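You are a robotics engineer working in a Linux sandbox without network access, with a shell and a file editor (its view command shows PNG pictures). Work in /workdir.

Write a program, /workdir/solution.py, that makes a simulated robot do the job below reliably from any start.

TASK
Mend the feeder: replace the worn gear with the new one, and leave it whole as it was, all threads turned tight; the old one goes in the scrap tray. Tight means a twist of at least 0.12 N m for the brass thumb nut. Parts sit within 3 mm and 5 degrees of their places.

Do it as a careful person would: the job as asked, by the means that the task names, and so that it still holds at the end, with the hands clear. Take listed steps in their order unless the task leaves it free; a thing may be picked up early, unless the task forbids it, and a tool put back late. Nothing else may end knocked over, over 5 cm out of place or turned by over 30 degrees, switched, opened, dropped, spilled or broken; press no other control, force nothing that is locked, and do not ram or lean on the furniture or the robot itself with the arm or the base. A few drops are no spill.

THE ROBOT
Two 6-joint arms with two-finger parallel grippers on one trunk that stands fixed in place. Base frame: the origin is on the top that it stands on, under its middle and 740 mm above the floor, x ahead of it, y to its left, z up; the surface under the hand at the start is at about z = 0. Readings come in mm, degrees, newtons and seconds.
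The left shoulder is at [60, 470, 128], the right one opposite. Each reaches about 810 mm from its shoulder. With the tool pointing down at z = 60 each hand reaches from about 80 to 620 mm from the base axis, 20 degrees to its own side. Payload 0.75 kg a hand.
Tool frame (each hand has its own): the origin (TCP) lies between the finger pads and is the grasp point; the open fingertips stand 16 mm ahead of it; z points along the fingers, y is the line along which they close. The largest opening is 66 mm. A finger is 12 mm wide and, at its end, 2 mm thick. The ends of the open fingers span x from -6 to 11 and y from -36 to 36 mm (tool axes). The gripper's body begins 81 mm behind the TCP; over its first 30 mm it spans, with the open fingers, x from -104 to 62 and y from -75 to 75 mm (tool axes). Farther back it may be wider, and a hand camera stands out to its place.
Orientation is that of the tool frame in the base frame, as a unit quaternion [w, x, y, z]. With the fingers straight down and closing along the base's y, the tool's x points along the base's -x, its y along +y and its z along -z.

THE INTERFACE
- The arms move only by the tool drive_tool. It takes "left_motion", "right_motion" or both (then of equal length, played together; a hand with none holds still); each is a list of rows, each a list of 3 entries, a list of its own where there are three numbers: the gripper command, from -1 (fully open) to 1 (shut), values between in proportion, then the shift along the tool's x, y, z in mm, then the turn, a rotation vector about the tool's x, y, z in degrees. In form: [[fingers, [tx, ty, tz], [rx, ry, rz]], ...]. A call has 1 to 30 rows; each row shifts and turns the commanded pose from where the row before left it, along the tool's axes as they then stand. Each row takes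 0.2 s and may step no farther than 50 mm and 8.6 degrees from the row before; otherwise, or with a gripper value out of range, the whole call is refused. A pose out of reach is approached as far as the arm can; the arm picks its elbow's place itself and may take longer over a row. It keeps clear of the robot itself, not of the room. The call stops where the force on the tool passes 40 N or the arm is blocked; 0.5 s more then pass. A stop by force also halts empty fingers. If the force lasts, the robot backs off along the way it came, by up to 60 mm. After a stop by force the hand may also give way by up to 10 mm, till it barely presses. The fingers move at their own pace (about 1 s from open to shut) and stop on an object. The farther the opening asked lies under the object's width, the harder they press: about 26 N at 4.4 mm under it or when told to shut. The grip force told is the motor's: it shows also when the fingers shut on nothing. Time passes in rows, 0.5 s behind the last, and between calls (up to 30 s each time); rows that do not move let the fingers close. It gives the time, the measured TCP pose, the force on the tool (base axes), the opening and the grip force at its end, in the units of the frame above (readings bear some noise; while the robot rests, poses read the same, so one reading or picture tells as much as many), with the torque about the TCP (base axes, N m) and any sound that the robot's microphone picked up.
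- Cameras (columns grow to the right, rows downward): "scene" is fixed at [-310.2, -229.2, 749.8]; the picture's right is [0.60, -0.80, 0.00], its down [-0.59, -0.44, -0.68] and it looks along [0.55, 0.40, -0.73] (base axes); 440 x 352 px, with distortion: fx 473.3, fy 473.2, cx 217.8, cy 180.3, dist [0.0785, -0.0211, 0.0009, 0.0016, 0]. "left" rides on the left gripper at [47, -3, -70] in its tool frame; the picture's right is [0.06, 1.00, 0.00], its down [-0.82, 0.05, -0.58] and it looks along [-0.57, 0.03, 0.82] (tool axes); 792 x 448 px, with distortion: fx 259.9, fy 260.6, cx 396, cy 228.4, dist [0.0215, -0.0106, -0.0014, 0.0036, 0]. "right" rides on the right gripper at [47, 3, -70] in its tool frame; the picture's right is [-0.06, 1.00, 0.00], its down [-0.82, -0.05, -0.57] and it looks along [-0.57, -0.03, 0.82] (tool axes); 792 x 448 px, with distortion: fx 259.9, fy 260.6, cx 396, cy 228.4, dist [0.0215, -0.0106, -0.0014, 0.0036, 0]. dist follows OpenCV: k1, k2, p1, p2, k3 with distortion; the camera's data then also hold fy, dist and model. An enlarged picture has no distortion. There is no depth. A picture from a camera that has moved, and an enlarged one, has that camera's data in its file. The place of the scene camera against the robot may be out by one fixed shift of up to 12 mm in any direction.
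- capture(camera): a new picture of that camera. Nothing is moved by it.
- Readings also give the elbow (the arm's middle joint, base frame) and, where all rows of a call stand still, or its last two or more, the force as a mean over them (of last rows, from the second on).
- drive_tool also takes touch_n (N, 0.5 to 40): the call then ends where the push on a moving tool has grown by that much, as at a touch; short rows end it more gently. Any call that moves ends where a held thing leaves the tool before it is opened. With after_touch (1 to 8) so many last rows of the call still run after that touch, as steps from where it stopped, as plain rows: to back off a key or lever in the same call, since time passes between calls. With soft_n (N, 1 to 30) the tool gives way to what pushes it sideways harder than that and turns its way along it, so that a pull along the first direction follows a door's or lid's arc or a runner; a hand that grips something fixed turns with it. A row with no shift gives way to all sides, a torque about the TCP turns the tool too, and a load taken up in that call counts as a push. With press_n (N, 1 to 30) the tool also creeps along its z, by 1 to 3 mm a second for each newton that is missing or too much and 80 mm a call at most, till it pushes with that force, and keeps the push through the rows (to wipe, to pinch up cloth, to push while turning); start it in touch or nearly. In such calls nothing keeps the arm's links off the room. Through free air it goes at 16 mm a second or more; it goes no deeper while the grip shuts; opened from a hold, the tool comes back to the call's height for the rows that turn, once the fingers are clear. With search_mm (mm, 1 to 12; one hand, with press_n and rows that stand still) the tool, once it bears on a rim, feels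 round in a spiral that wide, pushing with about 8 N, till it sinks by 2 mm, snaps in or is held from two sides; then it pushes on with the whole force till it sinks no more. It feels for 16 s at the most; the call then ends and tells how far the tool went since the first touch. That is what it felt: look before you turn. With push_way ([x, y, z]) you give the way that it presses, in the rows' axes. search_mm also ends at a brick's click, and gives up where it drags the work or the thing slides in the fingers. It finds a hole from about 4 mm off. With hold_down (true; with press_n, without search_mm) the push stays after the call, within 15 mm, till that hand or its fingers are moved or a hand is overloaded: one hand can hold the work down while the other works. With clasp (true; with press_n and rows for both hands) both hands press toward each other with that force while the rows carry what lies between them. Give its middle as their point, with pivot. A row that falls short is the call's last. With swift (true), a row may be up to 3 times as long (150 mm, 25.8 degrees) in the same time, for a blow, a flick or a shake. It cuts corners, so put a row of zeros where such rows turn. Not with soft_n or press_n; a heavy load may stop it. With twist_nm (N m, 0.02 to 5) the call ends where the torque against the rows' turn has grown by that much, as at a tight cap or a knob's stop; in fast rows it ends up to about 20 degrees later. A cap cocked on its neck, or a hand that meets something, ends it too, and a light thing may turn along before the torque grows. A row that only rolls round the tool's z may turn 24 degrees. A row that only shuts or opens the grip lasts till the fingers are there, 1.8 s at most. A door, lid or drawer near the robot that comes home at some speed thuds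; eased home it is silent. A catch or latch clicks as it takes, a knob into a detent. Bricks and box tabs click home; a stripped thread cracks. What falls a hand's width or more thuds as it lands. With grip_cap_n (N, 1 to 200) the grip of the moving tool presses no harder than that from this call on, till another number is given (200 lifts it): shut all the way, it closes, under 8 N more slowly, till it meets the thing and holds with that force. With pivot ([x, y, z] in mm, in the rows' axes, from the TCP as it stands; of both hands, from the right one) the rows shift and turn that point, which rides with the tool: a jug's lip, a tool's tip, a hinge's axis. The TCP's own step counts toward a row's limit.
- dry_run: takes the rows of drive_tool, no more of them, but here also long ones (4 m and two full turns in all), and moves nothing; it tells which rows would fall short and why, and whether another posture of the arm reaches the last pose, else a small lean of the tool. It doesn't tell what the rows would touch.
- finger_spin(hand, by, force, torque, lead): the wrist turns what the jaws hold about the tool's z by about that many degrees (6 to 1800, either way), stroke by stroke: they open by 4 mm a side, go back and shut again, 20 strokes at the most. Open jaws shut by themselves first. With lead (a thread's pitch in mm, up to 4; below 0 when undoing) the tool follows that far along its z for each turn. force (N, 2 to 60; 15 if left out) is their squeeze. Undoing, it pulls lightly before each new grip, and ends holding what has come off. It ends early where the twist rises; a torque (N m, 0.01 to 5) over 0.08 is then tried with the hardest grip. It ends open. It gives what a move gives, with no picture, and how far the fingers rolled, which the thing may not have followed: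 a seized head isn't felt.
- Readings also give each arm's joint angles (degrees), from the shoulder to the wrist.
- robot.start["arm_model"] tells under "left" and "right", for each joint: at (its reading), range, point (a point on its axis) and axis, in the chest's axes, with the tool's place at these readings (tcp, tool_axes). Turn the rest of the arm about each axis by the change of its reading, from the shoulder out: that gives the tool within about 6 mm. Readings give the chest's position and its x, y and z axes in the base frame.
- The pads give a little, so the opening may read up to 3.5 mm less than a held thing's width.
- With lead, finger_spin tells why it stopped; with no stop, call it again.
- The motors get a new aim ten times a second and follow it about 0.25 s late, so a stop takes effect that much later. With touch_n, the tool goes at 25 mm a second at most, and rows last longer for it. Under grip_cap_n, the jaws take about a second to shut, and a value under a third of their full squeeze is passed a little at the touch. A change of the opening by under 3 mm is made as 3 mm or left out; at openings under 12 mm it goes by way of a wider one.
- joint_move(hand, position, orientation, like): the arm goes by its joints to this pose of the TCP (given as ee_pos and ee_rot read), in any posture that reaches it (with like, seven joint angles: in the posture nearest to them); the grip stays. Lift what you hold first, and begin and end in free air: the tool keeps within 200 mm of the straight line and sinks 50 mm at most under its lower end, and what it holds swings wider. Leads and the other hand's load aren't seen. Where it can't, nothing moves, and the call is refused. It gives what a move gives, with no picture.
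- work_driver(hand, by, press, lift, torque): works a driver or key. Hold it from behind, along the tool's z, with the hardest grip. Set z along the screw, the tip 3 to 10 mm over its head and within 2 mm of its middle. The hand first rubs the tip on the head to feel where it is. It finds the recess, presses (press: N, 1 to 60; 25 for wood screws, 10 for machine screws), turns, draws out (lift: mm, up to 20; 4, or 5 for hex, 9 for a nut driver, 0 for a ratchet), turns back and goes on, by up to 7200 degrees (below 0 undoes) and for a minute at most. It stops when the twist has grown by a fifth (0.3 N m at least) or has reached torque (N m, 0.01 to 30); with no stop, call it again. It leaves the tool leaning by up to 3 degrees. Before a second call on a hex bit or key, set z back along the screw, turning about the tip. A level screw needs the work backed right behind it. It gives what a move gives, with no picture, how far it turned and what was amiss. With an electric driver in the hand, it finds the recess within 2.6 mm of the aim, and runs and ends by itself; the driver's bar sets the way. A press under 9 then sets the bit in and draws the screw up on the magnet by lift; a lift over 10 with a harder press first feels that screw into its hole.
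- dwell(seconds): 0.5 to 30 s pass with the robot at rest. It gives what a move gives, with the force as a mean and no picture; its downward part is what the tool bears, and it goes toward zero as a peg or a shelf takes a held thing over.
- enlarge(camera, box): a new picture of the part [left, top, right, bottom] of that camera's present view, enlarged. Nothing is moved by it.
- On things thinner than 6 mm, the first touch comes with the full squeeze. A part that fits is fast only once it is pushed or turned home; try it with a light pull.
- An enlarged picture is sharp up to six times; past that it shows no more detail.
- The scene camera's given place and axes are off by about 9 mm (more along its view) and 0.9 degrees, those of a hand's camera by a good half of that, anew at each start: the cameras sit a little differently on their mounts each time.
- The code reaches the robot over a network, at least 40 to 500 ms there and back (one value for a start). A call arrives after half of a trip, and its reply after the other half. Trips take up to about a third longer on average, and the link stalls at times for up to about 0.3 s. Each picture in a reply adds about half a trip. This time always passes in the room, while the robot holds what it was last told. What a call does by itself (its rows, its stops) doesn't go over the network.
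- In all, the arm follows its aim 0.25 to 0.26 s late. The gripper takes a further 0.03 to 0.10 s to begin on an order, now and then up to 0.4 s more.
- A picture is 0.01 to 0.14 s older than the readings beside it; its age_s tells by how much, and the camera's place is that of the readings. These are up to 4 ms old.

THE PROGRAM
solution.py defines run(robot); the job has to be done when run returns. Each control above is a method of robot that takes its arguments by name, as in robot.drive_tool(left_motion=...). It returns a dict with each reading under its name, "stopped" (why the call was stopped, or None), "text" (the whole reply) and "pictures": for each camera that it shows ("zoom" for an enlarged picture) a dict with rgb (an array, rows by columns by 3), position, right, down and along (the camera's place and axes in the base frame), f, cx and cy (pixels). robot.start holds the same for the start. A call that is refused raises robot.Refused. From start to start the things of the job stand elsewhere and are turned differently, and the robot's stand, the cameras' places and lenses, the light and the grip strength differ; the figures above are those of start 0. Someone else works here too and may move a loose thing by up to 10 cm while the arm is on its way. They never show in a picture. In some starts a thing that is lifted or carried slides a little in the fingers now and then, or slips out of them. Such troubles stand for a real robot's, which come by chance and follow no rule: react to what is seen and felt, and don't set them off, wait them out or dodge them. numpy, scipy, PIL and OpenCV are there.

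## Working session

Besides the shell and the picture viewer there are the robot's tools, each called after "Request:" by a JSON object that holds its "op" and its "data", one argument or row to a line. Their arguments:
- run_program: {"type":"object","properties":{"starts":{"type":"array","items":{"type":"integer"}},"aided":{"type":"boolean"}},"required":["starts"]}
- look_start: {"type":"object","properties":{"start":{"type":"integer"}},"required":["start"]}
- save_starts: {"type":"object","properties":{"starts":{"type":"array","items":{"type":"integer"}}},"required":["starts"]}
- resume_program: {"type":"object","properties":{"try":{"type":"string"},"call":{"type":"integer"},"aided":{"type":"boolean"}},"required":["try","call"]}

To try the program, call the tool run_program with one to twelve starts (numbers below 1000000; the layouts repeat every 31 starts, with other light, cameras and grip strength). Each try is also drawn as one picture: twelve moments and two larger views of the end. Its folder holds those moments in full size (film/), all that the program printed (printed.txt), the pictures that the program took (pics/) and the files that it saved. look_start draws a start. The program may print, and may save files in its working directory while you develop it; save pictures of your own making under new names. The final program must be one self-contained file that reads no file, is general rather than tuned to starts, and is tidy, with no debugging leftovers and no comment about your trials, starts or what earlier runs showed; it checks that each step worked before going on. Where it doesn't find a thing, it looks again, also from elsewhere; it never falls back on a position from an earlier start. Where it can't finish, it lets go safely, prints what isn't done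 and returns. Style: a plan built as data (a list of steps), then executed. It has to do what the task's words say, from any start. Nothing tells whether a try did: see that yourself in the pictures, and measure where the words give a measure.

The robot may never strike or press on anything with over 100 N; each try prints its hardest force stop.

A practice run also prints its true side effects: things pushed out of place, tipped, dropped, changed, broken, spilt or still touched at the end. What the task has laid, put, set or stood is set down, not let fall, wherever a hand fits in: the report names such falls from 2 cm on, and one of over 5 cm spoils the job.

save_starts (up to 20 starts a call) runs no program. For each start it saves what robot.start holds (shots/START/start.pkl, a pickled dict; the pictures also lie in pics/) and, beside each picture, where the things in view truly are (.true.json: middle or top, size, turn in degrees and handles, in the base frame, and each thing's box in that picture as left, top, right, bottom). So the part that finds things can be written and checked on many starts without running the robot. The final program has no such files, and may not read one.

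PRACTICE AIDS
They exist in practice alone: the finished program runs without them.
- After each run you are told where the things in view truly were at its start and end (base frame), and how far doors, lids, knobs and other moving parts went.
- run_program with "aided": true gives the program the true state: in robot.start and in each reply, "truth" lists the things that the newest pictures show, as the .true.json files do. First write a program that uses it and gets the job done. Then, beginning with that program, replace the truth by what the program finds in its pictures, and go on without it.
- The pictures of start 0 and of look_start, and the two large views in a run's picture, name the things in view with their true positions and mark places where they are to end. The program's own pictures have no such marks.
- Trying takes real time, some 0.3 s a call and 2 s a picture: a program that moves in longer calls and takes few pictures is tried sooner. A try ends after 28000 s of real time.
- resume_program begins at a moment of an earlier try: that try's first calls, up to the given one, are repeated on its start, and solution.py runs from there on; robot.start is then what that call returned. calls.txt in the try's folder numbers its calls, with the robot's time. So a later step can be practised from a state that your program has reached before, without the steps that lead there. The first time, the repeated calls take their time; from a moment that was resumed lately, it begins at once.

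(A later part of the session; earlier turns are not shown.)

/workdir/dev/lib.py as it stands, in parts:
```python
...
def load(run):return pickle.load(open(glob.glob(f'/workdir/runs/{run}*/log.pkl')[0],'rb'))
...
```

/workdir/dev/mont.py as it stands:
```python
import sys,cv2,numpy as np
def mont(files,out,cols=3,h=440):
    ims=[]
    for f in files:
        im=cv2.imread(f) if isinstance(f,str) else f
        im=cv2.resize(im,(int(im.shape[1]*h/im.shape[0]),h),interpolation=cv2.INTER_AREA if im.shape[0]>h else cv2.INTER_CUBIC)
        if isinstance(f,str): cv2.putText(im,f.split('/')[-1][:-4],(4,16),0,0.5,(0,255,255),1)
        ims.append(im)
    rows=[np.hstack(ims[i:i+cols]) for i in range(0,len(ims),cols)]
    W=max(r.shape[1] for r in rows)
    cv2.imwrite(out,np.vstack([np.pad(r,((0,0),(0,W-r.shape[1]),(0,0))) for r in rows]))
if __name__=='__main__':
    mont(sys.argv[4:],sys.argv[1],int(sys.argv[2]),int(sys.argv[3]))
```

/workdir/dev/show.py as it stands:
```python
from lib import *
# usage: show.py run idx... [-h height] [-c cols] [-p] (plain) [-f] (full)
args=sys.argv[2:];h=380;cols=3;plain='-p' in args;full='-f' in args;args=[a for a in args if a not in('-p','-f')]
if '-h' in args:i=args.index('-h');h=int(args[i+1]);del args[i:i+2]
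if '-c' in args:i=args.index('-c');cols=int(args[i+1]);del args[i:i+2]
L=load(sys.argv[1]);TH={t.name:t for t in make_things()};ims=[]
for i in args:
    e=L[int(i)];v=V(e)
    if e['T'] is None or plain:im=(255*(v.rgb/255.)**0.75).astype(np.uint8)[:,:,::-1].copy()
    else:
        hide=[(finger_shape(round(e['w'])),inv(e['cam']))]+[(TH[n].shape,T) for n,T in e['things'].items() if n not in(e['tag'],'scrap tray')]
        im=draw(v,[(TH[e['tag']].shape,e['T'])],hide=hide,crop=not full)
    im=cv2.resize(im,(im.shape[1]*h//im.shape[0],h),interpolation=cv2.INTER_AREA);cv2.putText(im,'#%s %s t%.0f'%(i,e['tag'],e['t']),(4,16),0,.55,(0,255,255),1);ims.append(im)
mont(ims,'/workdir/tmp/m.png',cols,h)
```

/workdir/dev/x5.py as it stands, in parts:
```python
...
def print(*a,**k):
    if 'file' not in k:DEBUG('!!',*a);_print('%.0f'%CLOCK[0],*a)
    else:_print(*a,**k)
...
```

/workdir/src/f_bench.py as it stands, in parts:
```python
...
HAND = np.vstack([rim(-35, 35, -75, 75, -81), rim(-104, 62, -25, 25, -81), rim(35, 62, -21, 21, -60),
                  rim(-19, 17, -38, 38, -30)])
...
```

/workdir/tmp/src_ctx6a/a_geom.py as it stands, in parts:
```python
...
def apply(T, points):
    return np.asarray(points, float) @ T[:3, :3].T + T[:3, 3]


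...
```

```bash
cd /workdir; grep -v "^[0-9]*     \(lower\|pull\|tight\)" runs/033_start23/debug.txt | cut -c1-200 | awk '($1<135 && $1>60) || ($1>235 && $1<330) || ($1>520 && $1<660) || $1>780' | grep -v overview | head -120
```

```text
71   feeder 40 0.96 [-24.4    9.17  -5.68   2.85   1.91  -2.84] at [224.37  18.28  -3.93] #8
81   feeder 50 0.98 [22.65 13.87 -0.72  1.09 -2.25  2.3 ] at [210.27  -2.15   0.14] #9
89   feeder 50 0.96 [-7.73 -6.13  0.4  -0.1   0.01 -2.34] at [197.38  21.11   0.76] #10
89   sighting scrap tray 0.92 [ 182.13 -242.1    -0.25] 59.42 0.21
95   identify scrap tray [  1.   188.01] [ 183.82 -240.15   -0.01] 0.44 #11
95   sighting new gear 0.65 [ 70.36 273.3   -0.26] -0.32 0.47
95   sighting new gear 0.60 [304.77 -62.78  -0.21] 0.06 0.07
95   sighting new gear 0.56 [340.39 -12.81  -0.02] 0.00 0.02
110   identify new gear [  0.33   0.84 -45.6   60.22] [ 76.09 270.26  10.42] 90.31 #12
112   new gear 10 0.78 [-0.02  1.33  0.34 -0.04  0.39 -0.  ] at [ 75.8  270.37  11.72] #13
112   mark 4.42
115 == step 2 unscrew ('first nut',) call 51
125   feeder 25 0.99 [ 0.42 -0.03 -0.33 -0.07  0.14 -0.12] at [197.98  20.89  -0.32] #14
127   feeder 0 0.97 [-1.05  0.36  1.47 -0.08  0.2  -0.08] at [198.79  20.93   1.47] #15
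129   feeder 0.00 0.98 [ 0.78  0.25 -1.08 -0.03 -0.08  0.01] at [199.43  19.17  -1.08] #16
129   first nut 5 0.87 [ 0.34  0.03  0.04  0.03 -0.56 -0.1 ] at [197.49 -15.74  86.03] #17
129   nut at [ 0.34  0.03  0.04  0.03 -0.56  0.  ] reckoned 0.00 
239   in hand first nut 0.82 [-0.02 -0.02 -0.09 -0.    1.33  0.  ] #32
241 == step 3 set_aside ('first nut',) call 128
241   place first nut 6.34 [ 84. -84.] 90.00
245     TEXT heard: thud | stopped in row 8 (right hand): the held thing left the tool; the commanded pose is now the measured one
245     STOPPED stopped in row 8 (right hand): the held thing left the tool; the commanded pose is now the measured one [169.87 -59.25 167.86]
245 !! Trouble: the first nut slipped out of the fingers.
277   sighting first nut 0.78 [176.21 -60.3   -2.25] 0.89 0.44
292   identify first nut [  0.38   0.81   0.33   0.35 -45.75 125.9  -64.35 -60.89] [171.   -59.09   2.68] 46.39 #39
295   first nut 10 0.83 [-0.03  0.19  1.08  2.17  0.21  5.41] at [170.92 -58.81   3.32] #40
299 == step 4 unscrew ('second nut',) call 151
312   feeder 25 0.93 [ 6.37  4.66  0.57 -0.16 -0.1   2.36] at [203.02  11.6    0.57] #41
316   feeder 0 0.95 [ 0.21 -0.24  0.13 -0.26  0.06  0.02] at [203.86  11.85   0.14] #42
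319   feeder 0.00 0.90 [ 0.37 -0.41  0.28 -0.21 -0.06  0.03] at [204.89  11.07   0.29] #43
319   second nut 5 0.91 [ 0.01 -0.29 -0.03 -0.01  0.37  0.02] at [205.86  46.3   85.98] #44
319   nut at [ 0.01 -0.29 -0.03 -0.01  0.37  0.  ] reckoned 0.00 
325   grip [-0.05  0.46 -0.27 -0.16  0.04  0.14] 23.50
526   down lever [  79.2  -112.55   -1.76] 0.98
531   lever 5 0.95 [ 0.19 -0.49 -0.25 -0.82  0.03  0.18] at [ 84.46 -84.76  -0.93] #74
532 == step 8 scrap ('worn gear',) call 298
538   feeder 25 0.95 [ 0.62 -1.18  0.46 -0.55 -0.11  0.01] at [196.53  17.83   0.47] #75
541   feeder 0 0.91 [ 0.21  0.14 -0.5   0.2   0.03  0.08] at [199.55  18.23  -0.48] #76
544   take worn gear 0 0.01 [-0.39  0.08  0.93 -0.32 -0.    0.11] 4.40
546   opening 14.80
550   in hand worn gear 0.87 [-0.28  0.01 -0.02  0.15 -0.35 -0.  ] #77
554   scrap tray 25 1.00 [-0.55 -2.54  0.13 -0.12  0.23  0.17] at [ 185.72 -241.91    0.13] #78
556   in hand worn gear 0.68 [-0.11 -0.02 -0.08  0.19 -0.68 -0.  ] #79
563   down worn gear [ 184.43 -245.24    4.11] 0.32
567   worn gear 5 0.64 [-0.29 -0.8   0.99 -0.44  0.1  -0.45] at [ 183.83 -245.58    5.2 ] #80
567   scrap tray 5 1.00 [ 0.22  0.46 -0.97 -0.02 -0.17  0.05] at [ 185.44 -241.5    -0.85] #81
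570 == step 9 fit ('new gear',) call 324
583   new gear 25 0.89 [ 0.29 -3.66 -2.19 -0.02 -1.32  0.01] at [ 77.8  269.44   8.06] #82
585   new gear 6 0.73 [ 0.57 -0.64  0.4  -0.16  1.61  0.01] at [ 77.24 269.03   7.42] #83
592   take new gear 90 16.00 [ 0.25  0.26  0.19 -0.12  0.88  0.28] 1.70
593   opening 14.80
596   place new gear 18.00 [276. 276.] 0.00
603   room 16.80 #84
610   down new gear [273.81 275.16   1.42] 25.48
619   identify new gear [  1.     0.33 129.22 -38.69] [273.74 279.7    0.05] 0.31 #85
622   new gear 10 0.95 [-0.12 -0.59  1.29 -0.42 -0.32 -0.5 ] at [273.59 279.11   1.34] #86
622   mark 7.86
628   new gear 25 0.83 [ 0.12 -0.02 -1.29 -0.09  0.66 -0.02] at [273.71 279.08   0.05] #87
630   new gear 6 0.76 [ 0.26  0.27  0.42  0.52 -0.32 -1.08] at [273.98 279.35   0.46] #88
635   take new gear 0 0.00 [-0.06 -0.28  1.25 -0.46 -0.26  0.13] -0.20
636   opening 14.80
640   in hand new gear 0.85 [-0.42  0.08  0.65 -0.32  0.08 -0.  ] #89
646   feeder 25 0.89 [ 5.39  4.6  -0.03 -0.31  0.16  2.29] at [203.28  12.44  -0.03] #90
650   feeder 0 0.88 [ 0.83 -0.23  0.25  0.04  0.1   0.28] at [204.59  10.5    0.26] #91
650   in hand new gear 0.86 [ 0.21 -0.02  0.45  0.08 -0.04  0.  ] #92
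652   feeder 0.00 0.92 [-0.31 -0.39 -0.26  0.04  0.1  -0.03] at [204.27  10.16  -0.26] #93
652   aim (0, 0) [-0.82  0.21  0.27  0.4  -0.18 -0.11]
781   feeder 0.00 0.96 [-0.07  0.16 -0.61  0.06  0.02 -0.09] at [203.11  10.79  -0.61] #119
781   cover 5 0.94 [-0.13 -0.01 -0.18 -0.16 -0.24  0.16] at [202.52  11.24  79.62] #120
781   seated [  -0.46   -0.21   -0.38   -0.83   -0.26 -179.73]
783 == step 12 start_nut ('first nut',) call 474
794   first nut 25 0.89 [ 2.05  0.42  1.45  0.71 -0.06  5.22] at [168.74 -58.89   4.63] #121
797     settle 1 blocked [14.81 -5.3  -5.58 -0.8  -0.14 -1.79]
797   first nut 6 0.83 [-0.09  0.65 -0.04  0.21 -0.42  5.4 ] at [169.   -59.31   5.07] #122
799     settle 1 blocked [14.76 -4.97 -6.84 -0.88 -0.16 -1.99]
801     TEXT stops so far: 1, the hardest at 46 N | stopped in row 3 (right hand): the force on the tool passed its limit at 46 N (the readings are from after the stop); the commanded pose is now the 
801     STOPPED stopped in row 3 (right hand): the force on the tool passed its limit at 46 N (the readings are from after the stop); the commanded pose is now the measured one [149.99 -46.24  48.18]
801 !! Trouble: the right arm met something on its way.
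802     TEXT stops so far: 1, the hardest at 46 N
803     TEXT stops so far: 1, the hardest at 46 N
805     TEXT stops so far: 1, the hardest at 46 N
806     TEXT stops so far: 1, the hardest at 46 N
809     TEXT stops so far: 1, the hardest at 46 N
809   first nut 25 0.90 [ 0.35 -0.36 -0.17  0.65  0.42  5.37] at [168.63 -59.32   4.69] #123
811     TEXT stops so far: 1, the hardest at 46 N
812     TEXT stops so far: 2, the hardest at 59 N | stopped in row 2 (right hand): the force on the tool passed its limit at 59 N (the readings are from after the stop); the commanded pose is now the 
812     STOPPED stopped in row 2 (right hand): the force on the tool passed its limit at 59 N (the readings are from after the stop); the commanded pose is now the measured one [153.73 -34.29  67.12]
812     settle 1 blocked [  8.    -8.82 -24.71  -2.78   0.96  -0.3 ]
812   first nut 6 0.83 [ 0.06  0.24 -0.09 -0.24 -0.2   5.44] at [168.66 -59.55   4.8 ] #124
814     TEXT stops so far: 2, the hardest at 59 N
814     settle 1 blocked [  8.    -9.83 -27.41  -3.51   1.    -0.47]
815     TEXT stops so far: 3, the hardest at 59 N | stopped in row 2 (right hand): the force on the tool passed its limit at 42 N (the readings are from after the stop); the commanded pose is now the 
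815     STOPPED stopped in row 2 (right hand): the force on the tool passed its limit at 42 N (the readings are from after the stop); the commanded pose is now the measured one [153.77 -34.31  66.98]
815 !! Trouble: the right arm met something on its way.
816     TEXT stops so far: 3, the hardest at 59 N
817     TEXT stops so far: 3, the hardest at 59 N
819     TEXT stops so far: 3, the hardest at 59 N
821     TEXT stops so far: 3, the hardest at 59 N
823     TEXT stops so far: 3, the hardest at 59 N
823   first nut 25 0.89 [-0.3  -0.15 -1.03 -0.71  0.5   5.48] at [169.18 -60.04   3.98] #125
826     TEXT stops so far: 4, the hardest at 59 N | stopped in row 5 (right hand): the force on the tool passed its limit at 46 N (the readings are from after the stop); the commanded pose is now the 
826     STOPPED stopped in row 5 (right hand): the force on the tool passed its limit at 46 N (the readings are from after the stop); the commanded pose is now the measured one [150.29 -16.26  86.37]
826 !! Trouble: the right arm met something on its way.
826     TEXT stops so far: 4, the hardest at 59 N
828     TEXT stops so far: 4, the hardest at 59 N
830     TEXT stops so far: 4, the hardest at 59 N
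831     TEXT stops so far: 4, the hardest at 59 N
833     TEXT stops so far: 4, the hardest at 59 N
833   first nut 25 0.90 [-0.13 -0.34  0.23 -0.45  0.11  5.27] at [169.15 -59.62   3.9 ] #126
836     TEXT stops so far: 5, the hardest at 59 N | stopped in row 5 (right hand): the force on the tool passed its limit at 42 N (the readings are from after the stop); the commanded pose is now the 
836     STOPPED stopped in row 5 (right hand): the force on the tool passed its limit at 42 N (the readings are from after the stop); the commanded pose is now the measured one [152.29 -17.73  86.02]
836 !! Trouble: the right arm met something on its way.
836     TEXT stops so far: 5, the hardest at 59 N
838     TEXT stops so far: 5, the hardest at 59 N
840     TEXT stops so far: 5, the hardest at 59 N
841     TEXT stops so far: 5, the hardest at 59 N
843     TEXT stops so far: 5, the hardest at 59 N
843   first nut 25 0.90 [-0.04 -0.09 -0.09 -0.33  0.21  5.6 ] at [169.19 -59.6    3.77] #127
846     TEXT stops so far: 6, the hardest at 59 N | stopped in row 5 (right hand): the force on the tool passed its limit at 44 N (the readings are from after the stop); the commanded pose is now the 
846     STOPPED stopped in row 5 (right hand): the force on the tool passed its limit at 44 N (the readings are from after the stop); the commanded pose is now the measured one [152.29 -17.04  85.9 ]
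```

View /workdir/runs/033_start23/film.png

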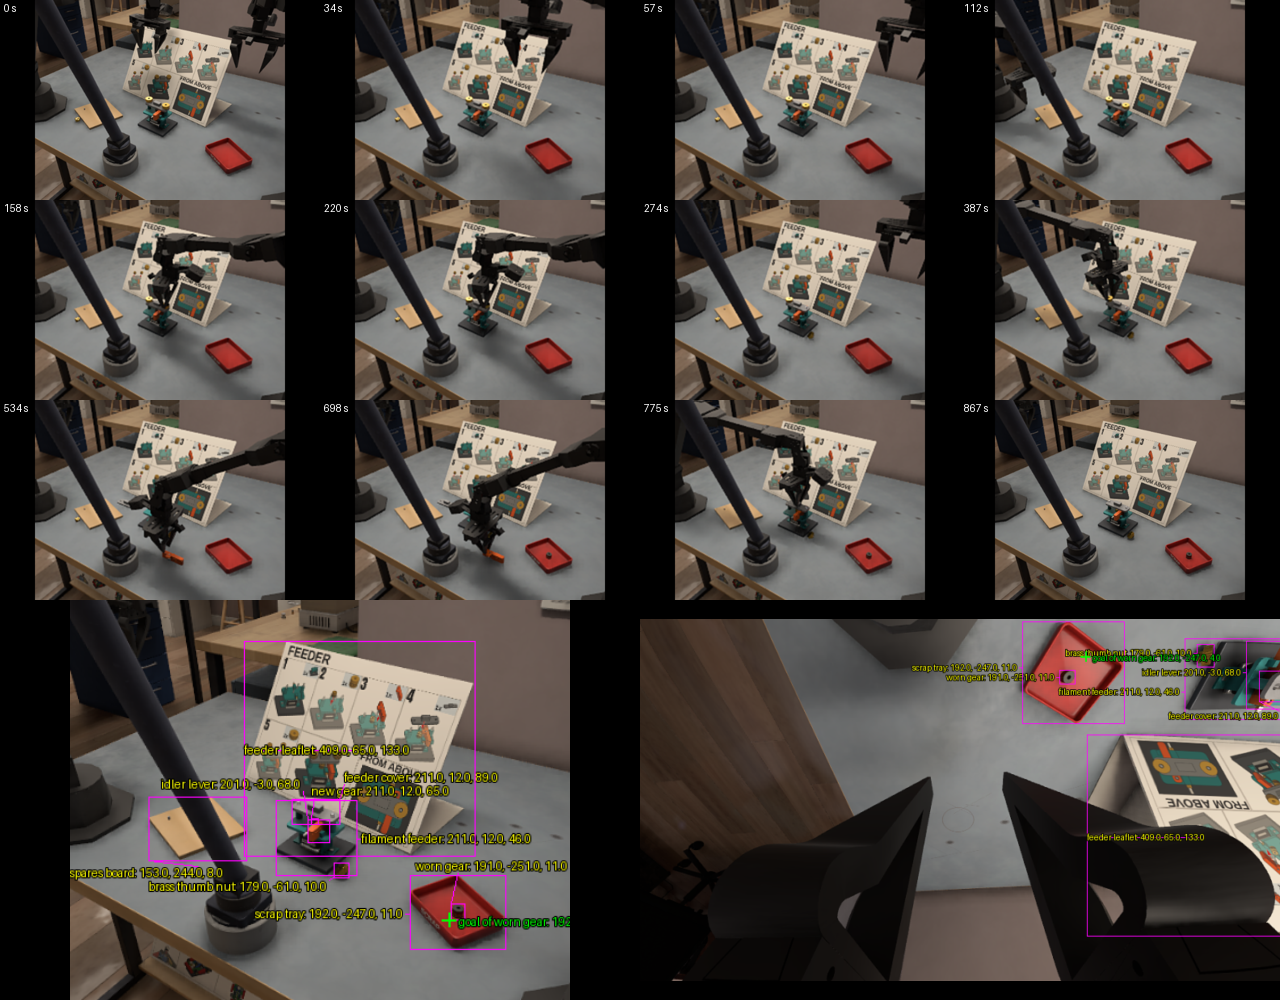

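```bash
cd /workdir; awk '{t=substr($2,2)+0; if(t>788&&t<816)print}' runs/033_start23/trace.txt | cut -c1-260; cd dev; python3 show.py 033_start23 121 122 39 12 82 85 -f -c 2 -h 330; python3 - <<'E'
from lib import *
L=load('033_start23')
for i in (121,122,124):
    e=L[i];T=e['pose'];print(T[:3],(T@e['cam']@e['T'])[:3,2]);H=apply(T,HAND);k=np.hypot(H[:,0],H[:,1]).argmin();print('mast',H[k],HAND[k],'wrist',apply(T,[0,0,-200]))
E
```

```text
476 t789.0 l n16 g0.25 [260.7, 234.2, -193.4, -2.6, -1.7, -89.7] p[200.6, 398.3, 304.7] q[26.4, -38.0, 107.9, 0.6, 106.1, 26.3] F[1.0, -1.3, -4.6] T[-0.07, -0.28, 0.05] w24.8/0 
477 t793.6 r n19 g-0.06 [-222.4, 242.2, 213.1, -2.6, -2.9, -116.1] p[164.7, -46.6, 88.1] q[78.2, 18.3, 92.6, -4.9, 67.8, -34.5] F[-0.2, 1.7, 3.6] T[-0.16, 0.12, -0.02] w35.1/0 
479 t796.1 r n4 g-0.06 [7.6, -6.4, 43.6, -1.5, 0.0, 0.9] p[163.8, -46.0, 52.6] q[77.6, 21.2, 95.4, -3.4, 62.3, -36.1] F[-5.7, -2.3, 15.8] T[0.27, -0.63, 0.0] w33.7/0 
480 t797.3 r n2 g-0.06 [9.9, -8.8, 10.9, -0.0, 0.4, 2.0] p[162.2, -45.2, 47.0] q[77.8, 21.6, 95.9, -3.4, 61.2, -35.9] F[-10.2, -3.7, 24.8] T[0.29, -0.57, 0.0] w32.9/0 
482 t799.4 r n2 g-0.06 [11.8, -9.9, 8.3, -0.2, 0.7, 2.0] p[162.5, -46.0, 45.7] q[77.7, 21.6, 96.3, -3.4, 60.8, -35.9] F[-15.5, -3.2, 32.3] T[0.5, -1.15, 0.12] w32.0/0 
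483 t800.7 r n8 g-0.06 [10.0, -8.8, 24.5, -0.4, 0.8, 1.7] p[161.6, -46.3, 45.3] q[77.9, 21.5, 96.4, -3.3, 60.6, -35.8] F[0.2, 1.2, 3.3] T[0.41, -0.31, -0.06] w34.4/0 stopped in row 3 (right hand): the force on the tool passed its limit at 46 N (the readings ar
484 t801.6 l n1 g0.25 [0.0, 0.0, 0.0, 0.0, 0.0, 0.0] p[200.6, 398.2, 306.3] q[26.3, -38.1, 107.7, 0.6, 106.1, 26.2] F[1.0, -2.4, 4.2] T[0.13, 0.19, 0.03] w24.8/0 
485 t802.7 r n1 g-0.06 [0.0, 0.0, 0.0, 0.0, 0.0, 0.0] p[161.4, -46.3, 45.3] q[77.9, 21.5, 96.5, -3.3, 60.6, -35.7] F[-0.4, 3.6, 3.8] T[0.24, -0.25, -0.04] w34.6/0 
486 t804.9 r n7 g-0.06 [-1.5, -3.8, -31.8, 0.6, -0.6, 0.4] p[162.4, -47.3, 67.3] q[77.8, 19.8, 94.6, -3.3, 64.6, -36.1] F[-1.3, 1.3, -6.0] T[0.21, -0.12, 0.05] w35.4/0 
487 t806.0 r n1 g-0.06 [0.0, 0.0, 0.0, 0.0, 0.0, 0.0] p[162.5, -47.0, 67.8] q[77.8, 19.7, 94.5, -3.3, 64.6, -36.1] F[0.8, 0.8, -6.0] T[0.2, -0.11, 0.06] w35.4/0 
488 t808.6 r n9 g-0.06 [-35.0, -12.2, -2.0, -0.7, 18.0, 2.3] p[170.0, -29.1, 81.6] q[81.1, 31.4, 74.2, -11.7, 87.3, -29.2] F[-0.3, 1.6, 4.0] T[-0.16, -0.03, -0.01] w35.3/0 
490 t811.0 r n4 g-0.06 [1.6, 1.6, 39.5, -0.1, 0.3, -0.8] p[167.0, -32.7, 65.7] q[81.6, 30.2, 79.2, -12.2, 81.7, -28.2] F[-3.1, 5.6, 32.0] T[0.01, -0.22, -0.16] w34.3/0 
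491 t812.2 r n2 g-0.06 [5.4, -0.5, 25.8, -1.5, 1.3, -0.6] p[166.6, -32.9, 65.4] q[81.7, 29.7, 80.0, -12.4, 80.7, -28.1] F[-0.1, -0.2, 0.5] T[0.15, -0.09, 0.05] w35.1/0 stopped in row 2 (right hand): the force on the tool passed its limit at 59 N (the readings 
493 t814.1 r n2 g-0.06 [7.0, 0.4, 35.7, -2.3, 2.3, -0.6] p[166.9, -33.0, 65.4] q[81.6, 29.2, 80.8, -12.4, 79.7, -28.1] F[-3.8, 7.1, 37.5] T[0.06, -0.4, -0.16] w34.4/0 
494 t815.3 r n12 g-0.06 [4.7, 0.5, 46.7, -2.5, 2.7, -0.6] p[166.6, -32.9, 65.3] q[81.7, 29.2, 80.9, -12.4, 79.6, -27.7] F[-1.0, 5.4, 3.7] T[0.06, -0.08, -0.05] w34.9/0 stopped in row 2 (right hand): the force on the tool passed its limit at 42 N (the readings 
[[  0.39  -0.92   0.02 152.37]
 [ -0.92  -0.39   0.01 -46.9 ]
 [ -0.    -0.02  -1.    90.71]] [-0.27  0.67  0.7 ]
mast [ 68.01 -44.78 170.01] [-35.  75. -81.] wrist [148.26 -48.66 290.66]
[[  0.4   -0.92  -0.   150.55]
 [ -0.92  -0.4    0.01 -45.15]
 [ -0.01  -0.    -1.    49.89]] [-0.26  0.67  0.69]
mast [ 68.03 -44.18 131.13] [-35.  75. -81.] wrist [151.08 -47.92 249.87]
[[  0.36  -0.93   0.12 153.73]
 [ -0.9   -0.38  -0.21 -34.29]
 [  0.24  -0.03  -0.97  67.12]] [-0.27  0.67  0.69]
mast [ 62.04 -13.98 134.89] [-35.  75. -81.] wrist [129.75   7.38 261.26]
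```

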